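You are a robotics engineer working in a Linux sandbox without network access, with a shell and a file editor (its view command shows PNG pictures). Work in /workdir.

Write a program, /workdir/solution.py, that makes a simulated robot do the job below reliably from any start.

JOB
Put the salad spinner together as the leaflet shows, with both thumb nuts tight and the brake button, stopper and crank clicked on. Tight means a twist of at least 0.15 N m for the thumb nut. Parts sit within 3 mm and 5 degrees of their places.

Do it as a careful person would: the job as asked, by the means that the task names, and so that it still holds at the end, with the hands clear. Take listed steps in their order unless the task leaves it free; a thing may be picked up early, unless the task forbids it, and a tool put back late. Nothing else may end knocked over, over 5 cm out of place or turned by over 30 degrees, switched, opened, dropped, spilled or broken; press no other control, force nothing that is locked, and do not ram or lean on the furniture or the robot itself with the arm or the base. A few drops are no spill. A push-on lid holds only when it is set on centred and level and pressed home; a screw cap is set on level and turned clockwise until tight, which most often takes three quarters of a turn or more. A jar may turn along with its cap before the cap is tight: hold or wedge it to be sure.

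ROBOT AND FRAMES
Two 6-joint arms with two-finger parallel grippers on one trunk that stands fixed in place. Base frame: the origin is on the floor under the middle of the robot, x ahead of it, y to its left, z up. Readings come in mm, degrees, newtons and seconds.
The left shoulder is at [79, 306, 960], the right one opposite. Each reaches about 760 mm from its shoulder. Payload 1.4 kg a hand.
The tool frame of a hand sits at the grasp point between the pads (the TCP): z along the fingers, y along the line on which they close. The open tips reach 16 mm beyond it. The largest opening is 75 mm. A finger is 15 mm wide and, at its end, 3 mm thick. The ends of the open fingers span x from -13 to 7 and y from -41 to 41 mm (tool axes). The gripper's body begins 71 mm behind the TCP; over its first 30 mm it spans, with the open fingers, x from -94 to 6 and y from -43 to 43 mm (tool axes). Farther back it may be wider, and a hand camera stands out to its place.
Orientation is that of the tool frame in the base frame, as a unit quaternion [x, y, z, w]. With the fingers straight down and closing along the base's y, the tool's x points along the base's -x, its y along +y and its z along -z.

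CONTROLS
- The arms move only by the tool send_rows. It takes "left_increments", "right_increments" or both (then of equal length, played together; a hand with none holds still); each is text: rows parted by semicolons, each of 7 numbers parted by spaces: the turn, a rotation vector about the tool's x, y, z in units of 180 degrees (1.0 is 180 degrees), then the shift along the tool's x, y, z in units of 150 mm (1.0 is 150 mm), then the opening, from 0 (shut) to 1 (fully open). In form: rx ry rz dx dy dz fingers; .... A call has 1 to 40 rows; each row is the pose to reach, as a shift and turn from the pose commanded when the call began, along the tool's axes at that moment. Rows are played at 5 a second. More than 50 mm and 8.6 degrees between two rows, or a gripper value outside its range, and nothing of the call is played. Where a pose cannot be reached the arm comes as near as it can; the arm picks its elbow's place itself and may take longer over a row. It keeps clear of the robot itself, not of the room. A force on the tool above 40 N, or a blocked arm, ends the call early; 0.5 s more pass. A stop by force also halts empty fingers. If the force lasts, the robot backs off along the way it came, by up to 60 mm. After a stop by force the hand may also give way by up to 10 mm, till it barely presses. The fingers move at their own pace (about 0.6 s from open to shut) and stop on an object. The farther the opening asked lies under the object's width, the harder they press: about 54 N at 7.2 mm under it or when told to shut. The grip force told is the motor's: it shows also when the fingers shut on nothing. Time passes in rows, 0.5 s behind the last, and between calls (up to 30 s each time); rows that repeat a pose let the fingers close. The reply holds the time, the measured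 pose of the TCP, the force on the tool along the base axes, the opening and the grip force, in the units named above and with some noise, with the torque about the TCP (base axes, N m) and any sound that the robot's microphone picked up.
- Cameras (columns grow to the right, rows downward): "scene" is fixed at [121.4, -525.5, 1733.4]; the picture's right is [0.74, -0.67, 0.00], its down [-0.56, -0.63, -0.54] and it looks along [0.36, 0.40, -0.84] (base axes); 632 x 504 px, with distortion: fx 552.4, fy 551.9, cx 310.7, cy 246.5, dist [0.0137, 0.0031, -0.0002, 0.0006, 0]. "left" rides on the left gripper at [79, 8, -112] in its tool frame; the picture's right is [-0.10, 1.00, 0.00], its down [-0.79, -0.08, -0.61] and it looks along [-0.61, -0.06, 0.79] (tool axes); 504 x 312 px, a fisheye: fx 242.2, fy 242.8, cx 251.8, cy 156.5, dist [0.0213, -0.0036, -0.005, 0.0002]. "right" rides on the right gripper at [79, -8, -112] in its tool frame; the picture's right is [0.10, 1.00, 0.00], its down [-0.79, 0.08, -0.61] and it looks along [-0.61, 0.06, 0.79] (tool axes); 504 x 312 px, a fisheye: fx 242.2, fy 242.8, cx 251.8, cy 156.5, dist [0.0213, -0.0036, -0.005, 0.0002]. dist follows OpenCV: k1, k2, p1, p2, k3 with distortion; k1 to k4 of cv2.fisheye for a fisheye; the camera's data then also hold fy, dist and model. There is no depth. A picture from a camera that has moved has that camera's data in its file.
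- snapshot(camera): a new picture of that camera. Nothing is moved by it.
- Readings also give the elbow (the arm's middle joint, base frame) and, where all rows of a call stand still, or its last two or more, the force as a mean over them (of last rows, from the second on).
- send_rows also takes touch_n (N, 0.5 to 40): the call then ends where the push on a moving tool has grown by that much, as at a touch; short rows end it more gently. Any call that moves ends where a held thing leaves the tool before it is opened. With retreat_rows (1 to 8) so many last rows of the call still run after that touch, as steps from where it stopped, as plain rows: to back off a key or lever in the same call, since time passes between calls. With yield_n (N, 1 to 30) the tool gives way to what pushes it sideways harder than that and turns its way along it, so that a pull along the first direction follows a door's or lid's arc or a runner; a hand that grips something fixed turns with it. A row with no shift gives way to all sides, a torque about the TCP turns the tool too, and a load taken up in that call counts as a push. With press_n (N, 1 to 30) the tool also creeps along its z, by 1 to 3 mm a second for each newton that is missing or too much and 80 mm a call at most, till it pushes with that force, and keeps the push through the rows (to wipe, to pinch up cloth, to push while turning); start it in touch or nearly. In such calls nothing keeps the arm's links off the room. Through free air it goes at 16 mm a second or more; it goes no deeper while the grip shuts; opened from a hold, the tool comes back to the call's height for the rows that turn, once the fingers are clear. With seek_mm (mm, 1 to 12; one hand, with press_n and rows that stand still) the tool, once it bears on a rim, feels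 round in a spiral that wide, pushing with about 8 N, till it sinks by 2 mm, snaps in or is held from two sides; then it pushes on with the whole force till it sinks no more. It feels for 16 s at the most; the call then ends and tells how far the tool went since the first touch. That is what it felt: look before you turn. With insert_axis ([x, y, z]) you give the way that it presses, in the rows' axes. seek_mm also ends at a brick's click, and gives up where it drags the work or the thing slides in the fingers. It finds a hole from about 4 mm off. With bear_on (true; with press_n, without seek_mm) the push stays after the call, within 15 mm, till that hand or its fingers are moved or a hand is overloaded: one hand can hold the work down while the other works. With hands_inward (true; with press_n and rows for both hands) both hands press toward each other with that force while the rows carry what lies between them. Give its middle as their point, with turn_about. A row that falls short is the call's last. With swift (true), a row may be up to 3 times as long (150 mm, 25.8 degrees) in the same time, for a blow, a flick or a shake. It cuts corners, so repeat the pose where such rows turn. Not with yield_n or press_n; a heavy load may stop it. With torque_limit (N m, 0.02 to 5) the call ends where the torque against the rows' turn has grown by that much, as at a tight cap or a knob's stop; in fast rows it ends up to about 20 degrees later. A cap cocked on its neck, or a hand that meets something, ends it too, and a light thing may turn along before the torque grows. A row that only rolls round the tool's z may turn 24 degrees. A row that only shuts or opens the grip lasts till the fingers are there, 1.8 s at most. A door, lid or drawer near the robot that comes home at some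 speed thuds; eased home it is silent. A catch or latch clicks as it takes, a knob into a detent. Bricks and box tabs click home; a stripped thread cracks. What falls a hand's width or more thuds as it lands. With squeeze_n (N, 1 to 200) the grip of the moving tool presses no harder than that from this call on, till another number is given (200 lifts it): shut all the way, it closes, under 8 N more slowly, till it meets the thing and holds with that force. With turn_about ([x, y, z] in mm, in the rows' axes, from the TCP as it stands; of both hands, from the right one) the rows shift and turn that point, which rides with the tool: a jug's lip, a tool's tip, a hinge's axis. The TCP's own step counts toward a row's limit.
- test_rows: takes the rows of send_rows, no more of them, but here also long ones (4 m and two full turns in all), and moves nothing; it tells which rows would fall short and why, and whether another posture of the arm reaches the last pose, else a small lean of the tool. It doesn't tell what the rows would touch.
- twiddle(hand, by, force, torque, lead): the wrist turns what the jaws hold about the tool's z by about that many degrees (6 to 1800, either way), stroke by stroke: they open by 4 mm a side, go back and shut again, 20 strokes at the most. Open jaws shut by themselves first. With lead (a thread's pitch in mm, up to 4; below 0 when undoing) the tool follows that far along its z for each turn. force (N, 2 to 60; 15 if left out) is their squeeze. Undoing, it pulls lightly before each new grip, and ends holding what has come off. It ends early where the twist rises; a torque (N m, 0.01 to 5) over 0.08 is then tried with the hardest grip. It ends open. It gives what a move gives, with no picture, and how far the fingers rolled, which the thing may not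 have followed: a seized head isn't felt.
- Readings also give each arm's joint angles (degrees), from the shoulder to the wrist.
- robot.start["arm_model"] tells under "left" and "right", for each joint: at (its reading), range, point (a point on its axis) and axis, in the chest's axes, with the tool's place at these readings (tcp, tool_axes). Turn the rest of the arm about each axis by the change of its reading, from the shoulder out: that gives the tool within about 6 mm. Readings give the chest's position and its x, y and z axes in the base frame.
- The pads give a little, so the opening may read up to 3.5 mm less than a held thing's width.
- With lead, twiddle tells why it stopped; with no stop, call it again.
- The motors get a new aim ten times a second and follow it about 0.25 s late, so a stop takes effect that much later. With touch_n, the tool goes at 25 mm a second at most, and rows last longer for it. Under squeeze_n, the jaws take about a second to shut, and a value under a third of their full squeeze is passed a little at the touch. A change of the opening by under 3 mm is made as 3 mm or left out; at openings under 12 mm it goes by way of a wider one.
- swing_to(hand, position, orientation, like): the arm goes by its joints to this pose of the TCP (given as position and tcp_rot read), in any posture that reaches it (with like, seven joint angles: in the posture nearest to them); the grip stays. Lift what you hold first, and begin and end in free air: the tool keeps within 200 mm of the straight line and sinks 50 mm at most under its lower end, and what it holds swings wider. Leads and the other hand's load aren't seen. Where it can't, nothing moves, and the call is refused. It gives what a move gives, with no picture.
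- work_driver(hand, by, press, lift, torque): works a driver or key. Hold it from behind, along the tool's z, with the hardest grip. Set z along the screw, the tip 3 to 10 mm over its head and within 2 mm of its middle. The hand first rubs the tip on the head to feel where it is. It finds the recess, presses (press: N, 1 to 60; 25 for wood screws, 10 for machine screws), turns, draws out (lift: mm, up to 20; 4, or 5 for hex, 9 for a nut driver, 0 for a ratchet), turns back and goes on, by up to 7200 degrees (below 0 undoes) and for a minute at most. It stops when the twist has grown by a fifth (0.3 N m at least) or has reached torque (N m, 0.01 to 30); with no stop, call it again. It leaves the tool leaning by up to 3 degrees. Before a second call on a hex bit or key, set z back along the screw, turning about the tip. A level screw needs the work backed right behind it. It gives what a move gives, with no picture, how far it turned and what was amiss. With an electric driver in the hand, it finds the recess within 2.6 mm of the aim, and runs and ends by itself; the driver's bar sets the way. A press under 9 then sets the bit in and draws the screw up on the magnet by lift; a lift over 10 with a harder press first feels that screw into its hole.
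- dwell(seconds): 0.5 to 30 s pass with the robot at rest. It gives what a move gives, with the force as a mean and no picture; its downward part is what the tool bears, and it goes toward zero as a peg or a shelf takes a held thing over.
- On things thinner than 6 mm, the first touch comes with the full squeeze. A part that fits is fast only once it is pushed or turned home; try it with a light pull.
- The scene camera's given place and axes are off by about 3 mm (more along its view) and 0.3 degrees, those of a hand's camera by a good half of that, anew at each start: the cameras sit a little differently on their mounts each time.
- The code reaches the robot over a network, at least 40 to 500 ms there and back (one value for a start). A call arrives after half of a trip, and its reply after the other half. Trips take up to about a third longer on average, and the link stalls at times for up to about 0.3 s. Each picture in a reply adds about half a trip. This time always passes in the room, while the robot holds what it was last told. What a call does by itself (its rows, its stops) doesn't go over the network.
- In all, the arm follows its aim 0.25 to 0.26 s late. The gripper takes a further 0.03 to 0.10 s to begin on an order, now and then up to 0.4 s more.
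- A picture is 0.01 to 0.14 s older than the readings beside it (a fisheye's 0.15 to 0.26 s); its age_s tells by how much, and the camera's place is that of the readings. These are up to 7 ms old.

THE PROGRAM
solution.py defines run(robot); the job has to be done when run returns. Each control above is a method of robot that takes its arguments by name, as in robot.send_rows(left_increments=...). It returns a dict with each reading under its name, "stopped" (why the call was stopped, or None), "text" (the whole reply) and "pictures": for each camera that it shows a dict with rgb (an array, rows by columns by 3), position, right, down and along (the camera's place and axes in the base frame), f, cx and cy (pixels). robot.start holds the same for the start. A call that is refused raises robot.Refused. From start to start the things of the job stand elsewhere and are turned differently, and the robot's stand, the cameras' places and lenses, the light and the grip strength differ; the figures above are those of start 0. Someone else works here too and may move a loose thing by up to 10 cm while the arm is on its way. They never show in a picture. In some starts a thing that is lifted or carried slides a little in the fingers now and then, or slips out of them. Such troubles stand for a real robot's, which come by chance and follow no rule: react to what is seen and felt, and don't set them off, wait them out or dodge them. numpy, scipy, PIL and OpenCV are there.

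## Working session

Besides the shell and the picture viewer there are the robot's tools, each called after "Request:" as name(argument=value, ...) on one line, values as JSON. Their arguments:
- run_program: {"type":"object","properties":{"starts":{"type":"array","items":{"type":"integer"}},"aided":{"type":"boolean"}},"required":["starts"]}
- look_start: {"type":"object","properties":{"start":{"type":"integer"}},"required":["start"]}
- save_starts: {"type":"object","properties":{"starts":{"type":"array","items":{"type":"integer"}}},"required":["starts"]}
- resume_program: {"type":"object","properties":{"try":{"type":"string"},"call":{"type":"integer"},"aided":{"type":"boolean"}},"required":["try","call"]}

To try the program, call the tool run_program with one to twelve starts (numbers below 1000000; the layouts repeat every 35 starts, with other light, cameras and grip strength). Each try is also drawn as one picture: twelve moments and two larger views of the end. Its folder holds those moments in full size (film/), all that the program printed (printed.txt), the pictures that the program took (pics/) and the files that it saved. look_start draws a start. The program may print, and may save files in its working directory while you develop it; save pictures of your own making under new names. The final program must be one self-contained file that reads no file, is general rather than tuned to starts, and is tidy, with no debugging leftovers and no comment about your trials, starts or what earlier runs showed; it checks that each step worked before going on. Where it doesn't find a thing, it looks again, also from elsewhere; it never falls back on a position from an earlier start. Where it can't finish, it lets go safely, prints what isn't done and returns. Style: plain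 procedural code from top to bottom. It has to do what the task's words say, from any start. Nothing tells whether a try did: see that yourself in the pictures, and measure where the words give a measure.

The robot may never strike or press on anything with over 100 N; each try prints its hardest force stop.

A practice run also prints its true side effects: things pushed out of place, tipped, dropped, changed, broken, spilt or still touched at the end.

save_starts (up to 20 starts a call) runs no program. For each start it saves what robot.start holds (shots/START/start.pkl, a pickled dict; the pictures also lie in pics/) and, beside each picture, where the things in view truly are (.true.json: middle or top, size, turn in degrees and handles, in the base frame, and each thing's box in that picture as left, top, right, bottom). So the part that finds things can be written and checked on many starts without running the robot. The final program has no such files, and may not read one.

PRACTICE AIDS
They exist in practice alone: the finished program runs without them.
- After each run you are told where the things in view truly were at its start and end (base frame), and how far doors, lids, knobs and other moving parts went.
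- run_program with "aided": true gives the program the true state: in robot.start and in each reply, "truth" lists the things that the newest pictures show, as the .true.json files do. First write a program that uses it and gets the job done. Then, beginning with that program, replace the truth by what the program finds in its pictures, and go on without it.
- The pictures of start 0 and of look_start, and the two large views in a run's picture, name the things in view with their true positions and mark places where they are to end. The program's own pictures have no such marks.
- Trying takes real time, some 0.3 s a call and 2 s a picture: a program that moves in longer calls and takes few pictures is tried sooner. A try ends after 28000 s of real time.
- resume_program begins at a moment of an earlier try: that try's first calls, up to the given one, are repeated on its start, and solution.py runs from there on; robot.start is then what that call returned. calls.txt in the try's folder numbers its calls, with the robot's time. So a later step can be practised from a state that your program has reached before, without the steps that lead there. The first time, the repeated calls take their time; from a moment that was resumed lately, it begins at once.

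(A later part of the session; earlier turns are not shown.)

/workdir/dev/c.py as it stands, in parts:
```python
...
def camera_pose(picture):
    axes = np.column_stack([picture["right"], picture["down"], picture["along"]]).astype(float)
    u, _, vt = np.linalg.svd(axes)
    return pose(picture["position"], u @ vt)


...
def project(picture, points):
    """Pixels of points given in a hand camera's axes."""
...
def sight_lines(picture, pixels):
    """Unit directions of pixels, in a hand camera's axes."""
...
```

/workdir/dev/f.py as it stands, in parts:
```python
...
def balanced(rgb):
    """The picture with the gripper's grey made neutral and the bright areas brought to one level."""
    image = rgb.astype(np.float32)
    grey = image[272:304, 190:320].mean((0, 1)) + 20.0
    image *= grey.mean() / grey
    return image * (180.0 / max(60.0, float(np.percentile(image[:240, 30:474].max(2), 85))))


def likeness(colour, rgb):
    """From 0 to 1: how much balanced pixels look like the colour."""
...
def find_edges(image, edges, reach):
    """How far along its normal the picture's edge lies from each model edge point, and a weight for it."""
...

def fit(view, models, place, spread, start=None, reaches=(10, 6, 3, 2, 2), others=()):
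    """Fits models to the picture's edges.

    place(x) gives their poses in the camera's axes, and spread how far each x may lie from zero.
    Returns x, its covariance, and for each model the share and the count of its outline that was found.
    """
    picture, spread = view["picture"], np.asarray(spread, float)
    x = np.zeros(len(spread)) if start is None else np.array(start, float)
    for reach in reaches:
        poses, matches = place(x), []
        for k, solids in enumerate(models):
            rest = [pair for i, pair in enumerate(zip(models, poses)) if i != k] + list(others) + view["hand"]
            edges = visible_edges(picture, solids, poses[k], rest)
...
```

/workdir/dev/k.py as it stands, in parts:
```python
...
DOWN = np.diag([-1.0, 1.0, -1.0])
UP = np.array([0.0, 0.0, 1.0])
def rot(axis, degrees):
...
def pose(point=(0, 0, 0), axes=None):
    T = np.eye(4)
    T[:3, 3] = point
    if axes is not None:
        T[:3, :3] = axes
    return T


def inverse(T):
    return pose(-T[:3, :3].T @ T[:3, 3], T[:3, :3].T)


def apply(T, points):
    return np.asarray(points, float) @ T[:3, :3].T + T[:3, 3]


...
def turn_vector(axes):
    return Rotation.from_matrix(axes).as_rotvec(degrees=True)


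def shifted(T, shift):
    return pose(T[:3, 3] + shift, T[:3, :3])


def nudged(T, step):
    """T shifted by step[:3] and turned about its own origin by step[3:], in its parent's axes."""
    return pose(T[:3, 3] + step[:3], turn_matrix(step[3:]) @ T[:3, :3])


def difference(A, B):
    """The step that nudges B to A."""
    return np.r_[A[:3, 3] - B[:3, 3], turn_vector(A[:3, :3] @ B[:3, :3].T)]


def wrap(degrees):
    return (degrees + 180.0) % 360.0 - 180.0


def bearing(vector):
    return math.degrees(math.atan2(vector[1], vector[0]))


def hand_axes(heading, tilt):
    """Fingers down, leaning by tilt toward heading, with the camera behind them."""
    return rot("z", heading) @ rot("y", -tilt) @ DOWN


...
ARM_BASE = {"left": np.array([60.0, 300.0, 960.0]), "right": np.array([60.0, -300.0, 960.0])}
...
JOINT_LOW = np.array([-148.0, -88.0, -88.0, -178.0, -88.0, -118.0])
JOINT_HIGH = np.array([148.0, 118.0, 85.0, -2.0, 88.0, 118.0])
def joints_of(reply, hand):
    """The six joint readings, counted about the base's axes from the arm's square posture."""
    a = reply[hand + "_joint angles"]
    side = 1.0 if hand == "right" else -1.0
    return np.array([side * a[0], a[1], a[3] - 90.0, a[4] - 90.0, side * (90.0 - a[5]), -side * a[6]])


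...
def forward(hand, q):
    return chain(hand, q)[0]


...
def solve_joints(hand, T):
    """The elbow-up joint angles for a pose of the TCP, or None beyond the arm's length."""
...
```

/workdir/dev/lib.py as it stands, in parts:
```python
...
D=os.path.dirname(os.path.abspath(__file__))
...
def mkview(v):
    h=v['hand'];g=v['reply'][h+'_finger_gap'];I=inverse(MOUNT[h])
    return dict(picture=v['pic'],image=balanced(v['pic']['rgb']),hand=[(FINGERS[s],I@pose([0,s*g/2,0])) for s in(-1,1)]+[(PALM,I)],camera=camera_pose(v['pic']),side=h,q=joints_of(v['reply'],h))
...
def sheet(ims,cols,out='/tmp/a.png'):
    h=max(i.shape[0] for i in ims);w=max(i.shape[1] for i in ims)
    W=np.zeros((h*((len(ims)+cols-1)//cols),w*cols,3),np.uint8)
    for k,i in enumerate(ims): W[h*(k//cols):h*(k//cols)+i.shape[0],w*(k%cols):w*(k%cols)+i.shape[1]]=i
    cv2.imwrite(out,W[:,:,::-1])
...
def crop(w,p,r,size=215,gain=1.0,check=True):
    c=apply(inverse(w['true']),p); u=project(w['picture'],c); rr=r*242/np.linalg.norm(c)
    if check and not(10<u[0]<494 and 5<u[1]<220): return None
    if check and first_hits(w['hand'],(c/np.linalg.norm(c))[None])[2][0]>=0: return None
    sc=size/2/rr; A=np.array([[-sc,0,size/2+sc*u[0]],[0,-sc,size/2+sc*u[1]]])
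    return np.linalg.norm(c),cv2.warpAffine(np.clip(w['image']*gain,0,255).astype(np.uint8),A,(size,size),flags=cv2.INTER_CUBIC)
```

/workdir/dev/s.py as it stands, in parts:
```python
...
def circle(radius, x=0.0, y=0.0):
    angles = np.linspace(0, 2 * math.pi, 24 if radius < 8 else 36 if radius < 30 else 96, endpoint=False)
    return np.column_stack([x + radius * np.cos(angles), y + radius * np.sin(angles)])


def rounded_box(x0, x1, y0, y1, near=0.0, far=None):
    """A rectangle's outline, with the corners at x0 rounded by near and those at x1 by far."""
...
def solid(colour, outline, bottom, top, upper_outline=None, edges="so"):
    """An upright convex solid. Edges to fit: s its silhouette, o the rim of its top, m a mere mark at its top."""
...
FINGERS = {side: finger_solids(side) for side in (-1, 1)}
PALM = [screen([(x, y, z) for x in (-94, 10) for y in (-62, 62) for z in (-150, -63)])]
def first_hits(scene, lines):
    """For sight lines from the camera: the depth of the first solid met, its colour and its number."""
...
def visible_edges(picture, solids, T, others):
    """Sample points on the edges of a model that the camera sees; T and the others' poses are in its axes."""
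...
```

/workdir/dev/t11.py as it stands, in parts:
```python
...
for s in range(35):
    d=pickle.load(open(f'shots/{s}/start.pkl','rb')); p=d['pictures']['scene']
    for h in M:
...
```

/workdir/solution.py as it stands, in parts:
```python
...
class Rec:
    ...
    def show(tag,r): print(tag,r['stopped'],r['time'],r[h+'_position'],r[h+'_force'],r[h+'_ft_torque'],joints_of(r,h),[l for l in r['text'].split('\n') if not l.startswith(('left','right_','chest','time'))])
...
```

View /tmp/a.png

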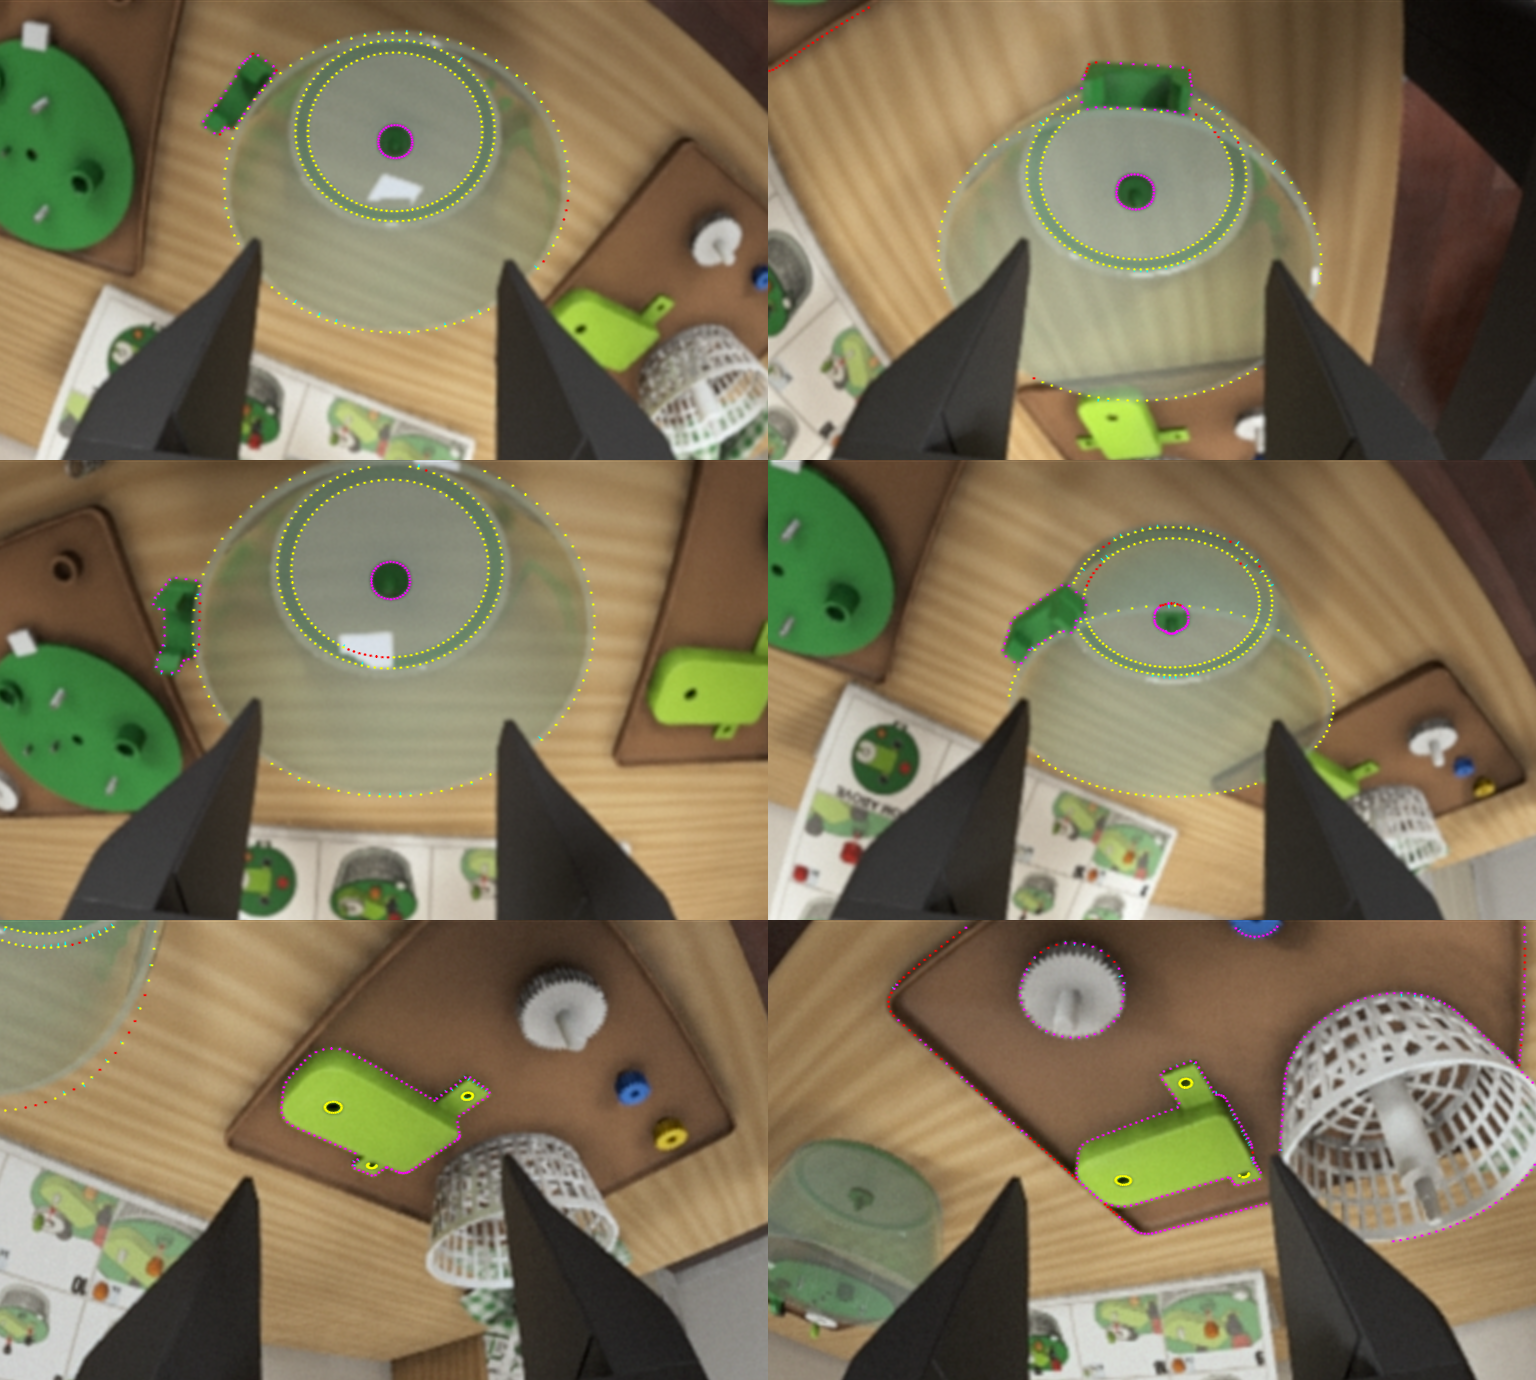

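```bash
cd /workdir; python3 - <<'E'
import pickle
L=pickle.load(open('runs/005_start17/log.pkl','rb'))
seen={}
for i,e in enumerate(L):
    for t in e['reply'].get('truth',[]):
        k=(t['name'],tuple(t['centre']),t['yaw'])
        if k not in seen: seen[k]=i; print(i,k)
r=L[0]['reply']; print(r['arm_model']['left'] if 'arm_model' in r else r.keys())
print(L[-2]['reply']['text'])
E
python3 - <<'E'
import pickle
P,X=pickle.load(open('/workdir/dev/ba.pkl','rb'))
print({k:round(float(v),2) for k,v in P.items() if k.startswith(('bowl','tray','basket','cover'))})
E
```

```text
0 ('spinner bowl', (371.0, -36.0, 790.0), -17.0)
0 ('spinner basket', (446.0, 345.0, 792.0), -90.0)
0 ('spinner lid', (464.0, -277.0, 758.0), -88.0)
0 ('yellow pinion', (320.0, 380.0, 755.0), -90.0)
0 ('blue idler gear', (320.0, 310.0, 755.0), -90.0)
0 ('white drive gear', (320.0, 225.0, 766.0), -90.0)
0 ('gear cover', (446.0, 203.0, 753.0), -90.0)
0 ('brake spring', (278.0, -183.0, 753.0), -123.0)
0 ('thumb nut', (453.0, -423.0, 758.0), -88.0)
0 ('thumb nut', (395.0, -425.0, 758.0), -88.0)
0 ('crank wheel', (526.0, -421.0, 761.0), -88.0)
0 ('brake button', (338.0, -332.0, 754.0), -88.0)
0 ('rinse stopper', (340.0, -389.0, 754.0), -88.0)
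0 ('second spinner tray', (438.0, -324.0, 747.0), -88.0)
0 ('first spinner tray', (400.0, 285.0, 748.0), -90.0)
{'cover.x0': -25.9, 'cover.x1': 80.33, 'cover.w': 28.01, 'cover.rn': 5.86, 'cover.rf': 17.5, 'cover.b': 0.5, 'cover.h': 16.93, 'cover.ew': 9.91, 'cover.el': 56.43, 'cover.eh': 4.24, 'cover.hr': 4.89, 'cover.hx': 54.54, 'cover.er': 3.32, 'cover.ey': 46.34, 'basket.r0': 58.44, 'basket.h': 66.51, 'basket.r': 72.62, 'tray.a': 145.13, 'tray.b': 130.03, 'tray.r': 11.49, 'tray.h': 10.84, 'bowl.dr': 10.65, 'bowl.db': 5.0, 'bowl.dh': 9.12, 'bowl.pr': 4.0, 'bowl.ph': 16.91, 'bowl.pt': 4.22, 'bowl.fw': 16.71, 'bowl.fy': 98.33, 'bowl.fi': 85.49, 'bowl.fb': 79.97, 'bowl.fh': 89.16, 'bowl.gi': 9.23, 'bowl.go': 16.44, 'bowl.gy': 98.53, 'bowl.gn': 89.17, 'bowl.gh': 100.25, 'bowl.ti': 13.04, 'bowl.to': 16.68, 'bowl.r1': 56.14, 'bowl.z1': 0.17, 'bowl.r2': 64.16, 'bowl.z2': 0.96, 'bowl.R': 85.61, 'bowl.H': 89.78}Traceback (most recent call last):
  File "<stdin>", line 6, in <module>
KeyError: 'yaw'
```

```bash
cd /workdir
cat > dev/t10.py <<'E'
from lib import *
W=pickle.load(open('dev/allviews.pkl','rb'))
I=[]
for side,p,r,k in (('right',[279,-183,753],28,2),('right',[453,-424,758],25,1),('right',[526,-423,758],36,1),('right',[340,-389,754],22,1),('left',[312,225,762],32,1)):
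    C=[c for c in (crop(w,p,r,185,1.15) for w in W if w['side']==side) if c]; C.sort(key=lambda c:c[0]); I+=[c[1] for c in C[:8*k:k]]
sheet(I,8)
E
python3 dev/t10.py
```

```text
(no output)
```

View /tmp/a.png

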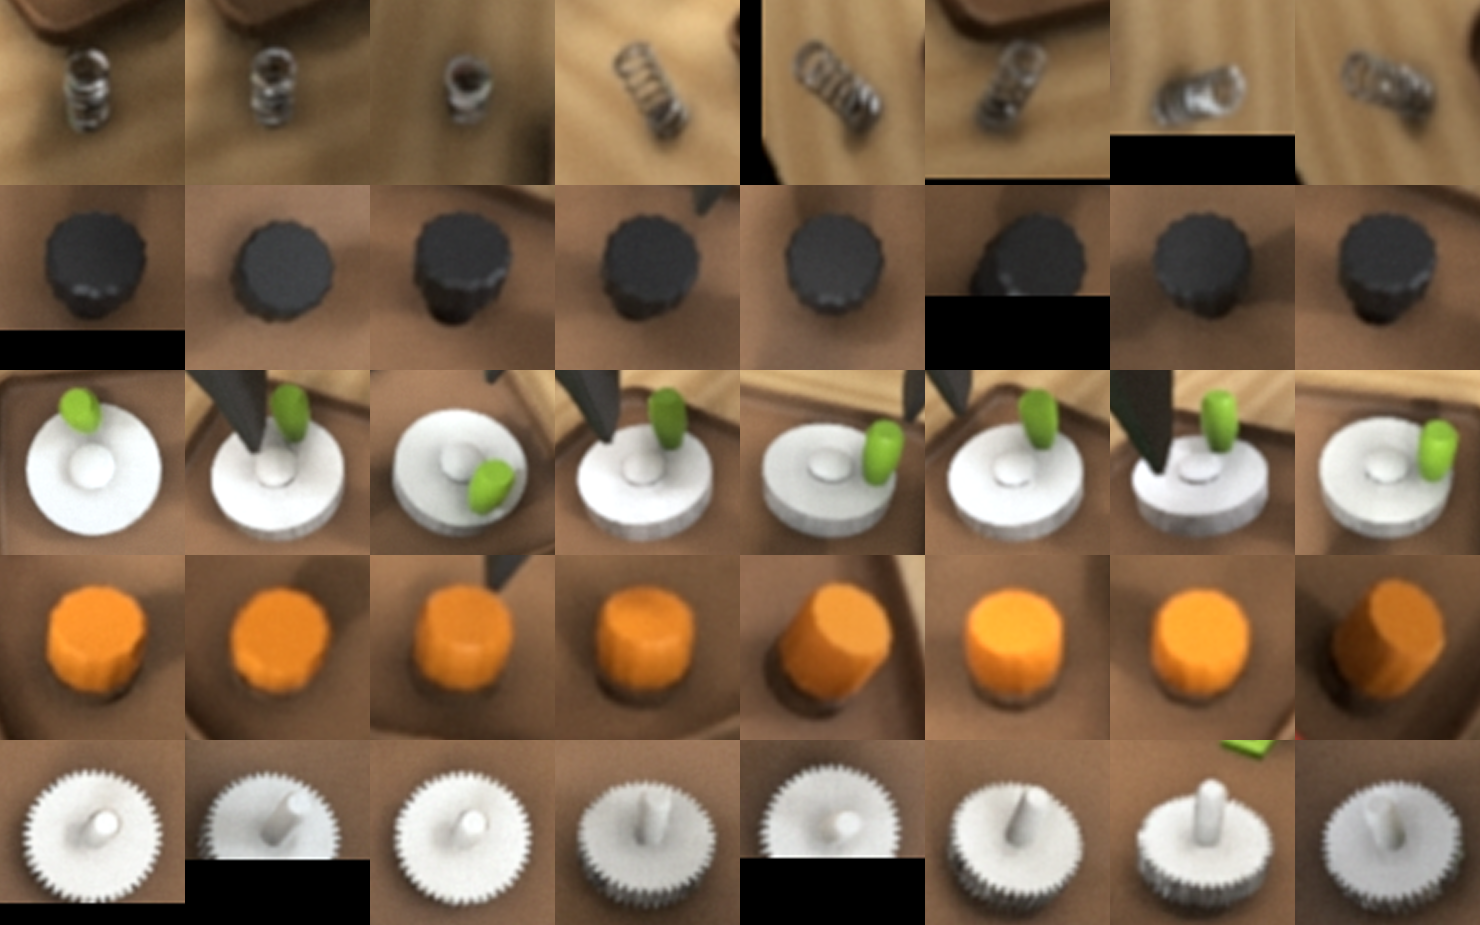

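```bash
cd /workdir/dev; cat > p.py <<'E'


# ---------------------------------------------------------------- the parts

TABLE, TRAY, PEG = 740.0, 744.0, 750.0
WELL, PORT, DRIVE, IDLER, STUDS = (-54.0, 0.0), (36.0, -56.1), (54.0, 0.0), (22.0, 0.0), ((-12.0, 46.0), (-12.0, -46.0))


def mark(radius, height, x=0.0, y=0.0):
    return solid("mark", circle(radius, x, y), height - 1, height, edges="m")


def part(solids, colour, seed, area, levels, marker=None, bulk=None):
    """A model. It is sought as a patch of colour of about that area around seed; marker shows how it is turned."""
    bulk = [piece for piece in solids if piece["edges"] != "m"] if bulk is None else bulk
    return {"solids": solids, "colour": colour, "seed": np.array(seed, float), "area": area, "levels": levels,
            "marker": marker, "bulk": bulk}


FORK = [solid("green", rounded_box(-16.7, 16.7, -98.3, -85.5), 80.8, 90, edges="s"),
        solid("green", rounded_box(9.4, 16.5, -98.5, -89.2), 90, 101, rounded_box(13, 16.6, -98.5, -89.2), "s"),
        solid("green", rounded_box(-16.5, -9.4, -98.5, -89.2), 90, 101, rounded_box(-16.6, -13, -98.5, -89.2), "s")]
BASKET_WALL = solid("white", circle(58.4), 0, 67, circle(72.4), "s")
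PARTS = {
    "bowl": part([solid("green", circle(10.65), 5.8, 10, edges="s"), solid("green", circle(4), 10, 18, edges="s"),
                  mark(56.1, 1.1), mark(64.1, 1.9), mark(85.6, 90.7)] + FORK,
                 "green", (0, 0, 10), 360, [TABLE], ("green", [(x, -92, 88) for x in (-13, -5, 5, 13)]),
                 [solid("hand", circle(70), 0, 91, circle(87), "")] + FORK),
    "basket": part([BASKET_WALL], "white", (0, 0, 36), 11000, [TRAY, TABLE],
                   bulk=[BASKET_WALL, solid("white", circle(11), 60, 95, edges="")]),
    "lid": part([solid("green", circle(87.6), -0.3, 0, edges="s"),
                 solid("white", rounded_box(-9.9, 9.9, -100.1, -83.2), -3.2, 1.1, edges="s"),
                 solid("green", circle(10.8, *WELL), 0, 17.1, edges="o"), mark(6.85, 17.1, *WELL),
                 solid("green", circle(11.35, *PORT), 0, 7.4, edges="o"), mark(8.3, 7.4, *PORT), mark(5, 0)]
                + [solid("steel", circle(2.7, *stud), 0, 15.2, edges="s") for stud in STUDS]
                + [solid("steel", circle(1.9, *pin), 0, 9.9, edges="s") for pin in (DRIVE, IDLER)],
                "green", (0, 0, 0), 17000, [TRAY + 11, TABLE + 11],
                ("white", [(x, y, 1) for x in (-5, 0, 5) for y in (-96, -90)])),
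    "drive gear": part([solid("white", circle(22.7), 0.7, 9.6, edges="s"), solid("white", circle(4.1), 9.6, 31.7, edges="s")],
                       "white", (0, 0, 8), 1500, [PEG, TRAY, TABLE]),
    "idler gear": part([solid("blue", circle(10.05), 0.1, 9.9), mark(2.88, 9.9)], "blue", (0, 0, 5), 340, [PEG, TRAY, TABLE]),
    "pinion": part([solid("yellow", circle(12.3), 0.6, 10), mark(4.1, 10)], "yellow", (0, 0, 5), 470, [PEG, TRAY, TABLE]),
    "cover": part([solid("lime", rounded_box(-25.8, 79.8, -27.8, 27.8, 5.8, 17.4), 1, 17.5, edges="s"),
                   solid("lime", rounded_box(-21.9, -2.1, -56, 56), 1, 4.8, edges="s"), mark(4.87, 17.5, *DRIVE)]
                  + [mark(3.3, 4.8, *stud) for stud in STUDS],
                  "lime", (22, 0, 11), 6300, [TRAY, TABLE],
                  ("lime", [(72, 0, 17), (66, 20, 17), (66, -20, 17), (-6, 50, 5), (-18, 50, 5), (-6, -50, 5), (-18, -50, 5)])),
    "first nut": part([solid("black", circle(12.15), 17.8, 27.7, edges="s"), solid("black", circle(7.15), 1.3, 17.8, edges="s")],
                      "black", (0, 0, 19), 600, [TRAY, TABLE]),
    "spring": part([solid("steel", circle(6.5), 0, 26, edges="")], "steel", (0, 0, 13), 300, [TABLE, TRAY]),
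    "button": part([solid("red", circle(14.05), 1.2, 21.2, edges="s")], "red", (0, 0, 11), 850, [TRAY, TABLE]),
    "stopper": part([solid("orange", circle(10.7), 8, 19.9, edges="s")], "orange", (0, 0, 14), 440, [TRAY, TABLE]),
    "crank": part([solid("white", circle(26.2), 1.2, 12, edges="s"), solid("lime", circle(6.2, 18, 0), 13.4, 34.9, edges="s")],
                  "white", (0, 0, 8), 1800, [TRAY, TABLE], ("lime", [(18, 0, 18), (18, 0, 25), (18, 0, 32)])),
    "left tray": part([solid("brown", rounded_box(-145, 145, -130, 130, 11.5), 0, 11.5, edges="s")], "brown", (0, 0, 4), 0, [TABLE]),
}
PARTS["second nut"], PARTS["right tray"] = PARTS["first nut"], PARTS["left tray"]
LARGE = ("bowl", "basket", "lid", "cover")

# Where each thing at rest was last seen, by name.
THINGS = {}
E
cat > m.py <<'E'


# ---------------------------------------------------------------- moving the arms

TRAILING = np.array([0.4, 1.1, 1.0, 0.65, 0.7, 0.6])
STIFFNESS = np.radians([80.0, 80.0, 80.0, 10.0, 10.0, 10.0])
SHAKE = np.array([0.4, 1.0, -1.0, 0.5, 0.5, 0.4])
CRUISE = TABLE + 185.0

# An arm's errors: six joint offsets, the shift and turn of its camera, the shoulder's give, the shift of its base.
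ERROR_SPREAD = np.r_[[2.5] * 6, [1.8] * 3, [0.2] * 3, 0.05, [5.0] * 3]
ARMS = {}


class Trouble(Exception):
    """A step went otherwise than planned."""


def new_arm():
    return {"errors": np.zeros(16), "command": None, "opening": 1.0, "reply": None, "held": None, "calibrated": False}


def joint_errors(errors, q):
    load = 8.4 * math.sin(math.radians(q[1])) + 3.5 * math.sin(math.radians(q[1] + q[2] + 76)) - 6.0
    return errors[:6] + np.array([0, (0.03 + errors[12]) * load, 0, 0, 0, 0])


def true_tool(hand, q, errors=None):
    errors = ARMS[hand]["errors"] if errors is None else errors
    return shifted(forward(hand, q + joint_errors(errors, q)), errors[13:])


def joints_for(hand, T):
    """The joint readings that truly put the TCP at T, or None where they would be near a limit."""
    errors = ARMS[hand]["errors"]
    q = solve_joints(hand, shifted(T, -errors[13:]))
    if q is None:
        return None
    q = q - joint_errors(errors, q)
    return q if np.all(q > JOINT_LOW + 2) and np.all(q < JOINT_HIGH - 2) and q[2] > -66 else None


def read_joints(hand):
    return joints_of(ARMS[hand]["reply"], hand)


def aim(hand):
    return true_tool(hand, ARMS[hand]["command"])


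def rows_text(steps, opening):
    return "; ".join(" ".join("%.7f" % v for v in (*turn_vector(D[:3, :3]) / 180, *D[:3, 3] / 150, opening)) for D in steps)


def play(robot, hand, rows, **options):
    """Runs the arm through rows of joint angles."""
    arm = ARMS[hand]
    fine = [arm["command"]]
    for q in rows:
        step = difference(forward(hand, q), forward(hand, fine[-1]))
        count = int(max(np.linalg.norm(step[:3]) / 44, np.linalg.norm(step[3:]) / 7.6)) + 1
        fine += list(np.linspace(fine[-1], q, count + 1)[1:])
    for first in range(1, len(fine), 40):
        origin, batch = inverse(forward(hand, arm["command"])), fine[first:first + 40]
        text = rows_text([origin @ forward(hand, q) for q in batch], arm["opening"])
        arm["reply"] = robot.send_rows(**{hand + "_increments": text}, **options)
        arm["command"] = batch[-1]
        robot.note(cmd=arm["command"], hand=hand)  #D
        if arm["reply"]["stopped"]:
            arm["command"] = None
            raise Trouble("the %s arm was stopped: %s" % (hand, arm["reply"]["stopped"]))


def swing(robot, hand, q):
    """Goes to joint angles from any commanded pose."""
    T = forward(hand, q)
    ARMS[hand]["reply"] = reply = robot.swing_to(hand=hand, position=T[:3, 3].tolist(),
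                                                 orientation=Rotation.from_matrix(T[:3, :3]).as_quat().tolist())
    if reply["stopped"]:
        raise Trouble("the %s arm was stopped: %s" % (hand, reply["stopped"]))
    ARMS[hand]["command"] = q


def straight(hand, A, B):
    """Joint angles along the straight way from one pose of the TCP to another."""
    step = difference(B, A)
    count = int(max(np.linalg.norm(step[:3]) / 15, np.linalg.norm(step[3:]) / 5)) + 1
    way = [joints_for(hand, nudged(A, step * (k + 1) / count)) for k in range(count)]
    if way[-1] is None:
        raise Trouble("the %s arm can't reach its aim" % hand)
    return [q for q in way if q is not None]


def paced(hand, way, pace=32.0):
    """Rows along a way of joint angles that starts at the commanded ones, easing in and out."""
    way = np.array([ARMS[hand]["command"]] + list(way))
    steps = [difference(forward(hand, b), forward(hand, a)) for a, b in zip(way, way[1:])]
    marks = np.cumsum([0] + [1e-6 + max(np.linalg.norm(s[:3]), 5 * np.linalg.norm(s[3:])) / pace for s in steps])
    count = int(marks[-1]) + 3
    speed = np.minimum(np.minimum(np.arange(1, count + 1), np.arange(count, 0, -1)), 3)
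    return [np.array([np.interp(s, marks, angles) for angles in way.T]) for s in np.cumsum(speed) / speed.sum() * marks[-1]]


def way_over(hand, T, height):
    """Up to a height, across, and down to T."""
    here = aim(hand)
    up, over = (shifted(P, UP * max(0.0, height - P[2, 3])) for P in (here, T))
    rise = straight(hand, here, up) if up[2, 3] > here[2, 3] else [ARMS[hand]["command"]]
    return rise + list(np.linspace(rise[-1], straight(hand, over, over)[0], 9)[1:]) + straight(hand, over, T)


def settling(q, size=2.5, count=18):
    """Rows that shake the joints ever less about q, so that friction leaves them close to it."""
    return [q + SHAKE * size * (1 - k / count) * (-1) ** k * (1 if k else 0.5) for k in range(count)] + [q]


def travel(robot, hand, T, height=CRUISE, settle=False):
    rows = paced(hand, way_over(hand, T, height))
    play(robot, hand, rows + (settling(rows[-1]) if settle else rows[-1:]) + rows[-1:])


def move(robot, hand, T, pace=20.0, settle=False):
    rows = paced(hand, straight(hand, aim(hand), T), pace)
    play(robot, hand, rows + (settling(rows[-1]) if settle else rows[-1:]) + rows[-1:])


def set_fingers(robot, hand, width, rows=4, **options):
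    ARMS[hand]["opening"] = min(1.0, width / 75.0)
    play(robot, hand, [ARMS[hand]["command"]] * rows, **options)
    return ARMS[hand]["reply"][hand + "_finger_gap"]


def rest_pose(hand):
    return pose([270.0, ARM_BASE[hand][1] * 1.25, TABLE + 250], DOWN)
E
cat > v.py <<'E'


# ---------------------------------------------------------------- looking

def camera_mount(side):
    u, _, vt = np.linalg.svd([[side * 0.0975, -0.7868, -0.6094], [0.9952, side * 0.077, side * 0.06], [0, -0.6123, 0.7906]])
    return pose([79.0, -7.9 * side, -112.3], u @ vt)


MOUNT = {"left": camera_mount(-1), "right": camera_mount(1)}


def true_mount(hand, errors=None):
    return nudged(np.eye(4), (ARMS[hand]["errors"] if errors is None else errors)[6:12]) @ MOUNT[hand]


def pose_view(view):
    """Sets the view's camera and the gripper in front of it by what is known of the arm's errors."""
    hand = view["side"]
    view["tool"] = true_tool(hand, view["joints"])
    view["camera"] = view["tool"] @ true_mount(hand)
    tool = inverse(true_mount(hand))
    view["hand"] = [(FINGERS[s], tool @ pose([0, s * view["gap"] / 2, 0])) for s in (-1, 1)] + [(PALM, tool)]
    return view


def look(robot, hand):
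    picture = robot.snapshot(camera=hand)["pictures"][hand]
    joints = solve_joints(hand, camera_pose(picture) @ inverse(MOUNT[hand]))
    return pose_view({"picture": picture, "image": balanced(picture["rgb"]), "side": hand,
                      "joints": read_joints(hand) if joints is None else joints,
                      "gap": ARMS[hand]["reply"][hand + "_finger_gap"]})


def pixel_lines(view):
    """For each pixel: its sight line in the base's axes, and whether the gripper leaves it free."""
    if "free" not in view:
        height, width = view["image"].shape[:2]
        view["lines"] = sight_lines(view["picture"], np.stack(np.meshgrid(np.arange(width), np.arange(height)), -1))
        coarse = view["lines"][1::3, 1::3]
        hidden = (first_hits(view["hand"], coarse.reshape(-1, 3))[2] >= 0).reshape(coarse.shape[:2])
        hidden = cv2.resize(ndimage.binary_dilation(hidden).astype(np.uint8), (width, height), interpolation=cv2.INTER_NEAREST)
        view["free"] = (hidden == 0) & (view["lines"][..., 2] > 0.5)
    return view["lines"] @ view["camera"][:3, :3].T, view["free"]


def colour_map(view, colour):
    if colour not in view:
        view[colour] = (likeness(colour, cv2.GaussianBlur(view["image"], (0, 0), 0.8)) * pixel_lines(view)[1]).astype(np.float32)
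    return view[colour]


def map_at(view, values, points):
    """A map of the picture, read at points of the room; zero outside the picture."""
    pixels = project(view["picture"], apply(inverse(view["camera"]), points))
    return ndimage.map_coordinates(values, [pixels[..., 1], pixels[..., 0]], order=1)


def patches(view, colour, height):
    """Patches of a colour: where each would lie at that height, and its area as the camera faces it."""
    lines, _ = pixel_lines(view)
    mask = (colour_map(view, colour) > 0.5) & (lines[..., 2] < -0.3)
    labels, count = ndimage.label(mask)
    reach = (height - view["camera"][2, 3]) / lines[mask][:, 2]
    points, areas = view["camera"][:3, 3] + reach[:, None] * lines[mask], (reach / view["picture"]["f"]) ** 2
    total = np.bincount(labels[mask], areas, count + 1)[1:]
    middles = np.column_stack([np.bincount(labels[mask], areas * points[:, k], count + 1)[1:] for k in range(3)])
    return list(zip(middles / np.maximum(total, 1e-9)[:, None], total))


def hiding(view, name):
    """The other things that may hide the named one, with their poses in the camera's axes."""
    eye, held = inverse(view["camera"]), ARMS[view["side"]]["held"]
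    inside = name in THINGS and "bowl" in THINGS and np.linalg.norm((THINGS[name] - THINGS["bowl"])[:2, 3]) < 80
    others = [(FORK if other == "bowl" and inside else PARTS[other]["bulk"], eye @ T) for other, T in THINGS.items()
              if other != name and "tray" not in other]
    return others + ([(PARTS[held[0]]["bulk"], eye @ view["tool"] @ held[1])] if held and held[0] != name else [])


def sighting(view, name, guess, spread, reaches=(10, 6, 3, 2, 2)):
    """Fits one thing near a guess: its pose, the covariance of that, and how well the picture bears it out."""
    eye = inverse(view["camera"])
    x, covariance, quality = fit(view, PARTS[name]["solids"], lambda x: eye @ nudged(guess, x), spread, reaches, hiding(view, name))
    robot_debug(view, name, quality)  #D
    return {"pose": nudged(guess, x), "covariance": covariance, "quality": quality, "view": view, "name": name}


def leeway(view, name, shift):
    """How far a fit may take a thing from its guess."""
    if not ARMS[view["side"]]["calibrated"]:
        return [25, 25, 20, 5, 5, 12 if PARTS[name]["marker"] else 0.01]
    return [shift, shift, 5] + [1.0 if name in LARGE else 0.3] * 2 + [8 if PARTS[name]["marker"] else 0.01]


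def turned_guesses(view, name, point):
    """The likeliest poses of a thing whose patch of colour lies at point."""
    model = PARTS[name]
    if not model["marker"]:
        return [pose(point - model["seed"])]
    colour, spots = model["marker"]
    slack = np.linspace(-16, 16, 9) * (name in LARGE) * (0.5 if name == "bowl" and ARMS[view["side"]]["calibrated"] else 1)
    shifts = np.array([(x, y, 0) for x in slack for y in slack])
    turns = np.arange(0, 360, 4)
    points = np.array([(spots - model["seed"]) @ rot("z", turn).T for turn in turns])[:, None] + shifts[None, :, None] + point
    scores = map_at(view, colour_map(view, colour), points).mean(2) * (1 - np.linalg.norm(shifts, axis=1) / 80)
    best = scores.max(1)
    peaks = np.flatnonzero((best == ndimage.maximum_filter1d(best, 11, mode="wrap")) & (best > max(0.3, 0.6 * best.max())))
    return [pose(point + shifts[scores[k].argmax()], rot("z", turns[k])) @ pose(-model["seed"])
            for k in sorted(peaks, key=lambda k: -best[k])[:3]]


def search_picture(view, name):
    """All sightings of a thing that a picture offers, the best first."""
    model, found = PARTS[name], []
    for point, area in patches(view, model["colour"], model["levels"][0] + model["seed"][2]):
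        distance = np.linalg.norm(point - view["camera"][:3, 3])
        if 0.35 < area / model["area"] < 2.0 and distance < (560 if name in LARGE else 420) and 170 < point[0] < 760:
            for guess in turned_guesses(view, name, point):
                seen = sighting(view, name, guess, leeway(view, name, 12), (20, 14, 9, 5, 3, 2, 2) if name in LARGE else (6, 4, 3, 2, 2))
                if seen["quality"] > 0.6:
                    found.append(seen)
    return sorted(found, key=lambda seen: -seen["quality"])


def sight(view, name, shift=6.0):
    """A sighting of a thing: where it was, else anywhere in the picture. None where it doesn't show."""
    if name in THINGS:
        reaches = (10, 6, 3, 2, 2) if ARMS[view["side"]]["calibrated"] else (20, 14, 9, 5, 3, 2, 2)
        seen = sighting(view, name, THINGS[name], leeway(view, name, shift), reaches)
        if seen["quality"] > 0.65:
            return seen
    kin = [T for other, T in THINGS.items() if other != name and PARTS[other]["colour"] == PARTS[name]["colour"]
           and 0.4 < PARTS[other]["area"] / PARTS[name]["area"] < 2.5]
    found = [seen for seen in search_picture(view, name) if all(np.linalg.norm((seen["pose"] - T)[:2, 3]) > 20 for T in kin)]
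    return found[0] if found else None


def upright(T, height=None):
    return pose(T[:3, 3] if height is None else np.r_[T[:2, 3], height], rot("z", bearing(T[:3, 0])))


# ---------------------------------------------------------------- finding the arms' errors

def calibrate(sightings):
    """Finds the errors of both arms, and the places of things, from sightings of things that stood still."""
    names = sorted({seen["name"] for seen in sightings})
    columns = {"left": 0, "right": 16} | {name: 32 + 3 * k for k, name in enumerate(names)}
    for scale in (6.0, 4.0, 3.0):
        errors = np.r_[ARMS["left"]["errors"], ARMS["right"]["errors"], np.zeros(3 * len(names))]
        firmness = np.r_[ERROR_SPREAD, ERROR_SPREAD, np.full(3 * len(names), 100.0)] ** -2
        information, gradient, misfits = np.diag(firmness), firmness * errors, []
        for seen in sightings:
            hand, joints, name = seen["view"]["side"], seen["view"]["joints"], seen["name"]
            kept = [0, 1, 2, 3, 4, 5] if PARTS[name]["marker"] else [0, 1, 2, 3, 4]
            noise = (seen["covariance"] + np.diag([0.7, 0.7, 0.7, 0.15, 0.15, 0.15]) ** 2)[np.ix_(kept, kept)]
            whiten = np.linalg.inv(np.linalg.cholesky(noise))

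            def placed(e):
                return true_tool(hand, joints, e) @ true_mount(hand, e) @ seen["in camera"]

            T = placed(ARMS[hand]["errors"])
            error = whiten @ difference(T, THINGS[name] if len(kept) == 6 else pose(THINGS[name][:3, 3], upright(T)[:3, :3]))[kept]
            slopes = np.zeros((6, len(errors)))
            slopes[:, columns[hand]:columns[hand] + 16] = np.column_stack(
                [difference(placed(ARMS[hand]["errors"] + 0.01 * unit), T) / 0.01 for unit in np.eye(16)])
            slopes[[0, 1, 5], columns[name] + np.arange(3)] = -1
            slopes = whiten @ slopes[kept]
            misfits.append(np.linalg.norm(error))
            trust = 1 / (1 + (misfits[-1] / scale) ** 2)
            information, gradient = information + trust * slopes.T @ slopes, gradient + trust * slopes.T @ error
        step = -np.linalg.solve(information, gradient)
        for hand in ARMS:
            ARMS[hand]["errors"] = ARMS[hand]["errors"] + step[columns[hand]:columns[hand] + 16]
        for name in names:
            x, y, turn = step[columns[name]:columns[name] + 3]
            THINGS[name] = nudged(THINGS[name], np.array([x, y, 0, 0, 0, turn]))
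    return misfits
E
python3 - <<'E'
s=open('f.py').read()
a=s.index('def fit(view')
s=s[:a]+'''def fit(view, solids, place, spread, reaches, others):
    """Fits a model to the picture's edges.

    place(x) gives its pose in the camera's axes, and spread how far each x may lie from zero.
    Returns x, its covariance, and from 0 to 1 how much of the model's edges was found.
    """
    picture, spread = view["picture"], np.asarray(spread, float)
    x = np.zeros(len(spread))
    for reach in reaches:
        edges = visible_edges(picture, solids, place(x), others + view["hand"])
        if len(edges["pixel"]) < 8:
            return x, np.diag(spread ** 2), 0.0
        offset, weights = find_edges(view["image"], edges, reach)
        target = edges["pixel"] + offset[:, None] * edges["normal"]

        def misfit(x):
            return np.sum((project(picture, apply(place(x), edges["point"])) - target) * edges["normal"], 1)

        error = misfit(x)
        slopes = np.column_stack([(misfit(x + 0.01 * unit) - error) / 0.01 for unit in np.eye(len(x))])
        step = np.zeros(len(x))
        for scale in (0.6, 0.35, 0.25, 0.25):
            trust = weights / (1 + ((error + slopes @ step) / (scale * reach)) ** 2) ** 2 / (0.3 * reach) ** 2
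            information = slopes.T @ (slopes * trust[:, None]) + np.diag(spread ** -2)
            step = -np.linalg.solve(information, slopes.T @ (trust * error) + x / spread ** 2)
        x = x + step
    agree = (np.abs(misfit(x)) < 1.0) & (weights > 0.2)
    share = np.minimum(1.0, 20.0 / np.maximum(np.bincount(edges["source"][:, 0]), 1))[edges["source"][:, 0]]
    view["matches"] = [(edges, target, weights)]  #D
    return x, np.linalg.inv(information), float(share @ agree / (share.sum() + 2))
'''
open('f_old.py','w').write(open('f.py').read())
open('f.py','w').write(s)
s=open('lib.py').read().replace("'f.py'","'f_old.py'"); open('lib.py','w').write(s)
E
cat > g.py <<'E'


# ---------------------------------------------------------------- choosing poses

def surface_points(corners, spacing):
    """Points along all lines between the corners of a convex piece that lie on its surface."""
    corners = np.array(corners, float)
    pairs = {tuple(sorted((face[k], face[k - 1]))) for face in ConvexHull(corners).simplices for k in range(3)}
    return np.vstack([np.linspace(corners[a], corners[b], int(np.linalg.norm(corners[a] - corners[b]) / spacing) + 2) for a, b in pairs])


FINGER_POINTS = np.vstack([
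    surface_points([(7, 0, 16), (7, 3, 16), (-4, 0, 16), (-4, 3, 16), (9, 0, -4), (9, 7, -4), (-24, 0, -4), (-24, 5, -4)], 5),
    surface_points([(9, 0, -4), (9, 7, -4), (-24, 0, -4), (10, 24, -53), (10, 24, -70), (-94, 0, -70), (-94, 12, -70)], 12)])
BODY_POINTS = np.vstack([surface_points([(x, y, z) for x in (-94, 10) for y in (-46, 46) for z in (-71, -130)], 15),
                         surface_points([(x, y, z) for x in (10, 105) for y in (-30, 30) for z in (-92, -135)], 15)])


def clearance(T, width, ignored=()):
    """How far the hand at T, opened so wide, stays from all known things; its upper parts count as 8 mm nearer."""
    finger = FINGER_POINTS + (0, width / 2, 0)
    points = np.vstack([finger, finger * (1, -1, 1), BODY_POINTS])
    margins = np.clip(-points[:, 2] / 6, 0, 8)
    points = apply(T, points)
    least = min(30.0, (points[:, 2] - margins)[margins > 0].min() - TRAY)
    for name, place in THINGS.items():
        if name not in ignored and "tray" not in name:
            local = apply(inverse(place), points)
            for piece in PARTS[name]["bulk"]:
                near = np.all((local > piece["corners"].min(0) - 38) & (local < piece["corners"].max(0) + 38), 1)
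                if near.any():
                    least = min(least, ((local[near] @ piece["normals"].T - piece["offsets"]).max(1) - margins[near]).min())
    return least


def strain(hand, T):
    """A cost that grows as the arm nears its limits; infinite beyond them."""
    q = joints_for(hand, T)
    if q is None:
        return math.inf
    room = np.minimum(q - JOINT_LOW, JOINT_HIGH - q)
    return (max(0.0, -35 - q[2]) / 10) ** 2 + np.sum((np.maximum(0, 20 - room) / 8) ** 2) + (q[4] / 40) ** 2 + (q[5] / 90) ** 2


def in_plain_view(eye, point, ignored):
    line = (point - eye) / np.linalg.norm(point - eye)
    scene = [(PARTS[name]["bulk"], shifted(T, -eye)) for name, T in THINGS.items() if name not in ignored]
    return first_hits(scene, line[None])[0][0] > np.linalg.norm(point - eye) - 25


def viewpoint(hand, point, turn=0.0, tilt=10.0, distance=220.0, ignored=()):
    """A pose of the hand that shows point above the fingers: turned so far from the arm's own way, if it can be."""
    ahead, choices = bearing(point - ARM_BASE[hand]), []
    for more_turn in (0, -15, 15, -30, 30, -50, 50, -75, 75):
        for lean in range(-10, 45, 10):
            axes = hand_axes(ahead + turn + more_turn, lean)
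            for rise in (15, 21, 27):
                for farther in (0, 30, 60, 100, 150):
                    eye = point - axes @ rot("y", -rise) @ UP * (distance + farther)
                    T = pose(eye - axes @ MOUNT[hand][:3, 3], axes)
                    cost = (more_turn / 15) ** 2 + ((lean - tilt) / 12) ** 2 + ((rise - 19) / 6) ** 2 + (farther / 35) ** 2
                    choices.append((cost + strain(hand, T) / 2 if T[0, 3] > 190 else math.inf, len(choices), T, eye))
    for cost, _, T, eye in sorted(choices):
        if cost < math.inf and T[2, 3] > TABLE + 55 and joints_for(hand, shifted(T, UP * max(0, CRUISE - T[2, 3]))) is not None:
            if clearance(T, 75) > 18 and in_plain_view(eye, point, ignored):
                return T
    raise Trouble("the %s hand finds no place to look from" % hand)


def go(robot, hand, T, settle=False):
    """Travels to T by the lowest way that is clear."""
    height = CRUISE
    if ARMS[hand]["held"] is None:
        width, least = 75 * ARMS[hand]["opening"], min(aim(hand)[2, 3], T[2, 3])
        needed = min(15.0, clearance(aim(hand), width) - 1, clearance(T, width) - 1)
        height = next((level for level in np.arange(least, CRUISE, 35.0)
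                       if all(clearance(true_tool(hand, q), width) > needed for q in way_over(hand, T, level))), CRUISE)
    travel(robot, hand, T, height, settle)
E
cat > j1.py <<'E'


# ---------------------------------------------------------------- the survey

SIDE = {"left": ("cover", "basket", "drive gear", "idler gear", "pinion"),
        "right": ("lid", "crank", "button", "stopper", "first nut", "second nut")}


def outlooks(hand):
    """Poses high over the table that between them show all of it on this hand's side."""
    y = ARM_BASE[hand][1]
    return [pose([x, share * y, TABLE + z], hand_axes(heading * np.sign(y), tilt)) for x, share, z, heading, tilt in (
        (370, 1.0, 270, 0, 5), (370, 0.3, 270, -25, 5), (450, 1.0, 240, 0, 20), (440, 0.3, 240, -25, 20),
        (290, 1.0, 240, 0, -10), (290, 0.3, 240, -35, -10), (380, 1.5, 240, 20, 10))]


def note_large_things(view, sightings):
    """Adds what a picture shows of the large things to the sightings, and calibrates the arms by them."""
    for name in ["bowl"] + [name for name in SIDE[view["side"]] if name in LARGE]:
        seen = sight(view, name)
        if seen and np.sqrt(np.diag(seen["covariance"])[:5]).max() < 3:
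            seen["in camera"] = inverse(view["camera"]) @ seen["pose"]
            THINGS.setdefault(name, upright(seen["pose"], PARTS[name]["levels"][0]))
            sightings.append(seen)
    if sightings:
        misfits = calibrate(sightings)
        print("cal", view["side"], [(s["name"], round(s["quality"], 2), round(m, 1)) for s, m in zip(sightings, misfits) if s["view"] is view], ARMS[view["side"]]["errors"].round(1))  #D


def survey(robot, hand, sightings):
    """Finds the large things on one side and learns the arm's errors by looking at them from several ways."""
    views, main = [], SIDE[hand][0]
    for T in outlooks(hand):
        if len(views) < 2 or main not in THINGS or (hand == "right" and "bowl" not in THINGS):
            travel(robot, hand, T)
            views.append(look(robot, hand))
            note_large_things(views[-1], sightings)
    if main not in THINGS or "bowl" not in THINGS:
        raise Trouble("the %s or the bowl wasn't found" % main)
    side = np.sign(ARM_BASE[hand][1])
    for name, turn, tilt, distance in (("bowl", 0, 10, 300), ("bowl", 50, 0, 280), ("bowl", -40, 25, 260), (main, -55, 0, 250),
                                       (main, 0, 30, 200), (main, 55, 10, 220), (main, 0, -10, 260)):
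        point = apply(THINGS[name], PARTS[name]["seed"]) + UP * (30 if name == "bowl" else 0)
        T = viewpoint(hand, point, turn * side, tilt, distance, [name])
        travel(robot, hand, shifted(T, UP * max(0.0, TABLE + 150 - T[2, 3])), TABLE + 150)
        views.append(look(robot, hand))
        note_large_things(views[-1], sightings)
    ARMS[hand]["calibrated"] = True
    travel(robot, hand, rest_pose(hand))
    return views


def start_arms(robot):
    for hand in ("left", "right"):
        ARMS[hand] = new_arm()
        ARMS[hand]["reply"] = robot.start
    for hand in ARMS:
        swing(robot, hand, joints_for(hand, rest_pose(hand)))
E
cat > dbg.py <<'E'
import pickle, time, copy, traceback, base64, zlib
np.set_printoptions(precision=2, suppress=True, linewidth=200, legacy='1.25')
class Rec:
    """development wrapper: logs every call"""
    def __init__(s,robot):
        s.r=robot; s.Refused=robot.Refused; s.start=robot.start; s.log=[dict(name='start',args={},reply=robot.start)]; s.truth={}; s.take(robot.start)
    def take(s,rep):
        for t in rep.get('truth',[]):
            n=t['name']
            if n=='thumb nut':
                old=[k for k in ('nutA','nutB') if k in s.truth]
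                d=[np.linalg.norm(np.array(s.truth[k]['centre'])-t['centre']) for k in old]
                n=old[int(np.argmin(d))] if old and (len(old)==2 or min(d)<30) else ('nutA','nutB')[len(old)]
            s.truth[n]=t
    def __getattr__(s,n):
        f=getattr(s.r,n)
        def g(**k):
            rep=f(**k); s.log.append(dict(name=n,args=k,reply=rep)); s.take(rep); return rep
        return g
    def note(s,**k): s.log[-1].setdefault('note',{}).update(k)
    def mark(s,tag):
        s.note(state=copy.deepcopy({k:globals()[k] for k in STATE_NAMES}),tag=tag); print('==',tag,'call',len(s.log)-1,'t',max((a['reply'] or {}).get('time',0) for a in ARMS.values()))
    def save(s):
        if not getattr(s.r,'replay',False): pickle.dump(s.log,open('log.pkl','wb'))
STATE_NAMES=['ARMS','THINGS']
DEBUG=[]
def robot_debug(view,name,quality):
    if DEBUG: DEBUG[0](view,name,quality)
TRUE_NAMES={'bowl':'spinner bowl','basket':'spinner basket','lid':'spinner lid','pinion':'yellow pinion','idler gear':'blue idler gear','drive gear':'white drive gear','cover':'gear cover','spring':'brake spring','crank':'crank wheel','button':'brake button','stopper':'rinse stopper','left tray':'first spinner tray','right tray':'second spinner tray'}
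CENTRES={'bowl':(0,-6.3,0),'lid':(0,-6.3,-11),'cover':(27,0,0)}
def versus(robot,names=None):
    out=[]
    for n,T in THINGS.items():
        if names and n not in names: continue
        c=apply(T,CENTRES.get(n,(0,0,0)))
        C=[robot.truth[k] for k in ([TRUE_NAMES[n]] if n in TRUE_NAMES else ['nutA','nutB']) if k in robot.truth]
        if not C: out.append(n+' ?'); continue
        t=min(C,key=lambda t:np.linalg.norm(np.array(t['centre'])-c))
        out.append('%s %s%s'%(n,(c-np.r_[t['centre'][:2],t['foot_top_z'][0]]).round(1),' y%.1f'%wrap(bearing(T[:3,0])-t.get('yaw',0)) if PARTS[n]['marker'] or 'tray' in n else ''))
    print('vs truth:','; '.join(out))
E
cat > r1.py <<'E'
def run(robot):
    robot = Rec(robot)
    try:
        start_arms(robot)
        sightings = []
        views = survey(robot, "right", sightings) + survey(robot, "left", sightings)
        print(np.round(calibrate(sightings),1), [a['errors'].round(1) for a in ARMS.values()])
        versus(robot); robot.mark('survey')
    except Exception:
        traceback.print_exc(file=__import__('sys').stdout)
    robot.save()
E
cat > mk.sh <<'E'
#!/bin/bash
# usage: mk.sh files... ; concatenates dev sources into solution.py
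cd /workdir/dev; cat k.py c.py s.py f.py p.py m.py v.py g.py j*.py dbg.py "$@" > ../solution.py; python3 -m py_compile ../solution.py
E
./mk.sh r1.py
```

```text
(no output)
```

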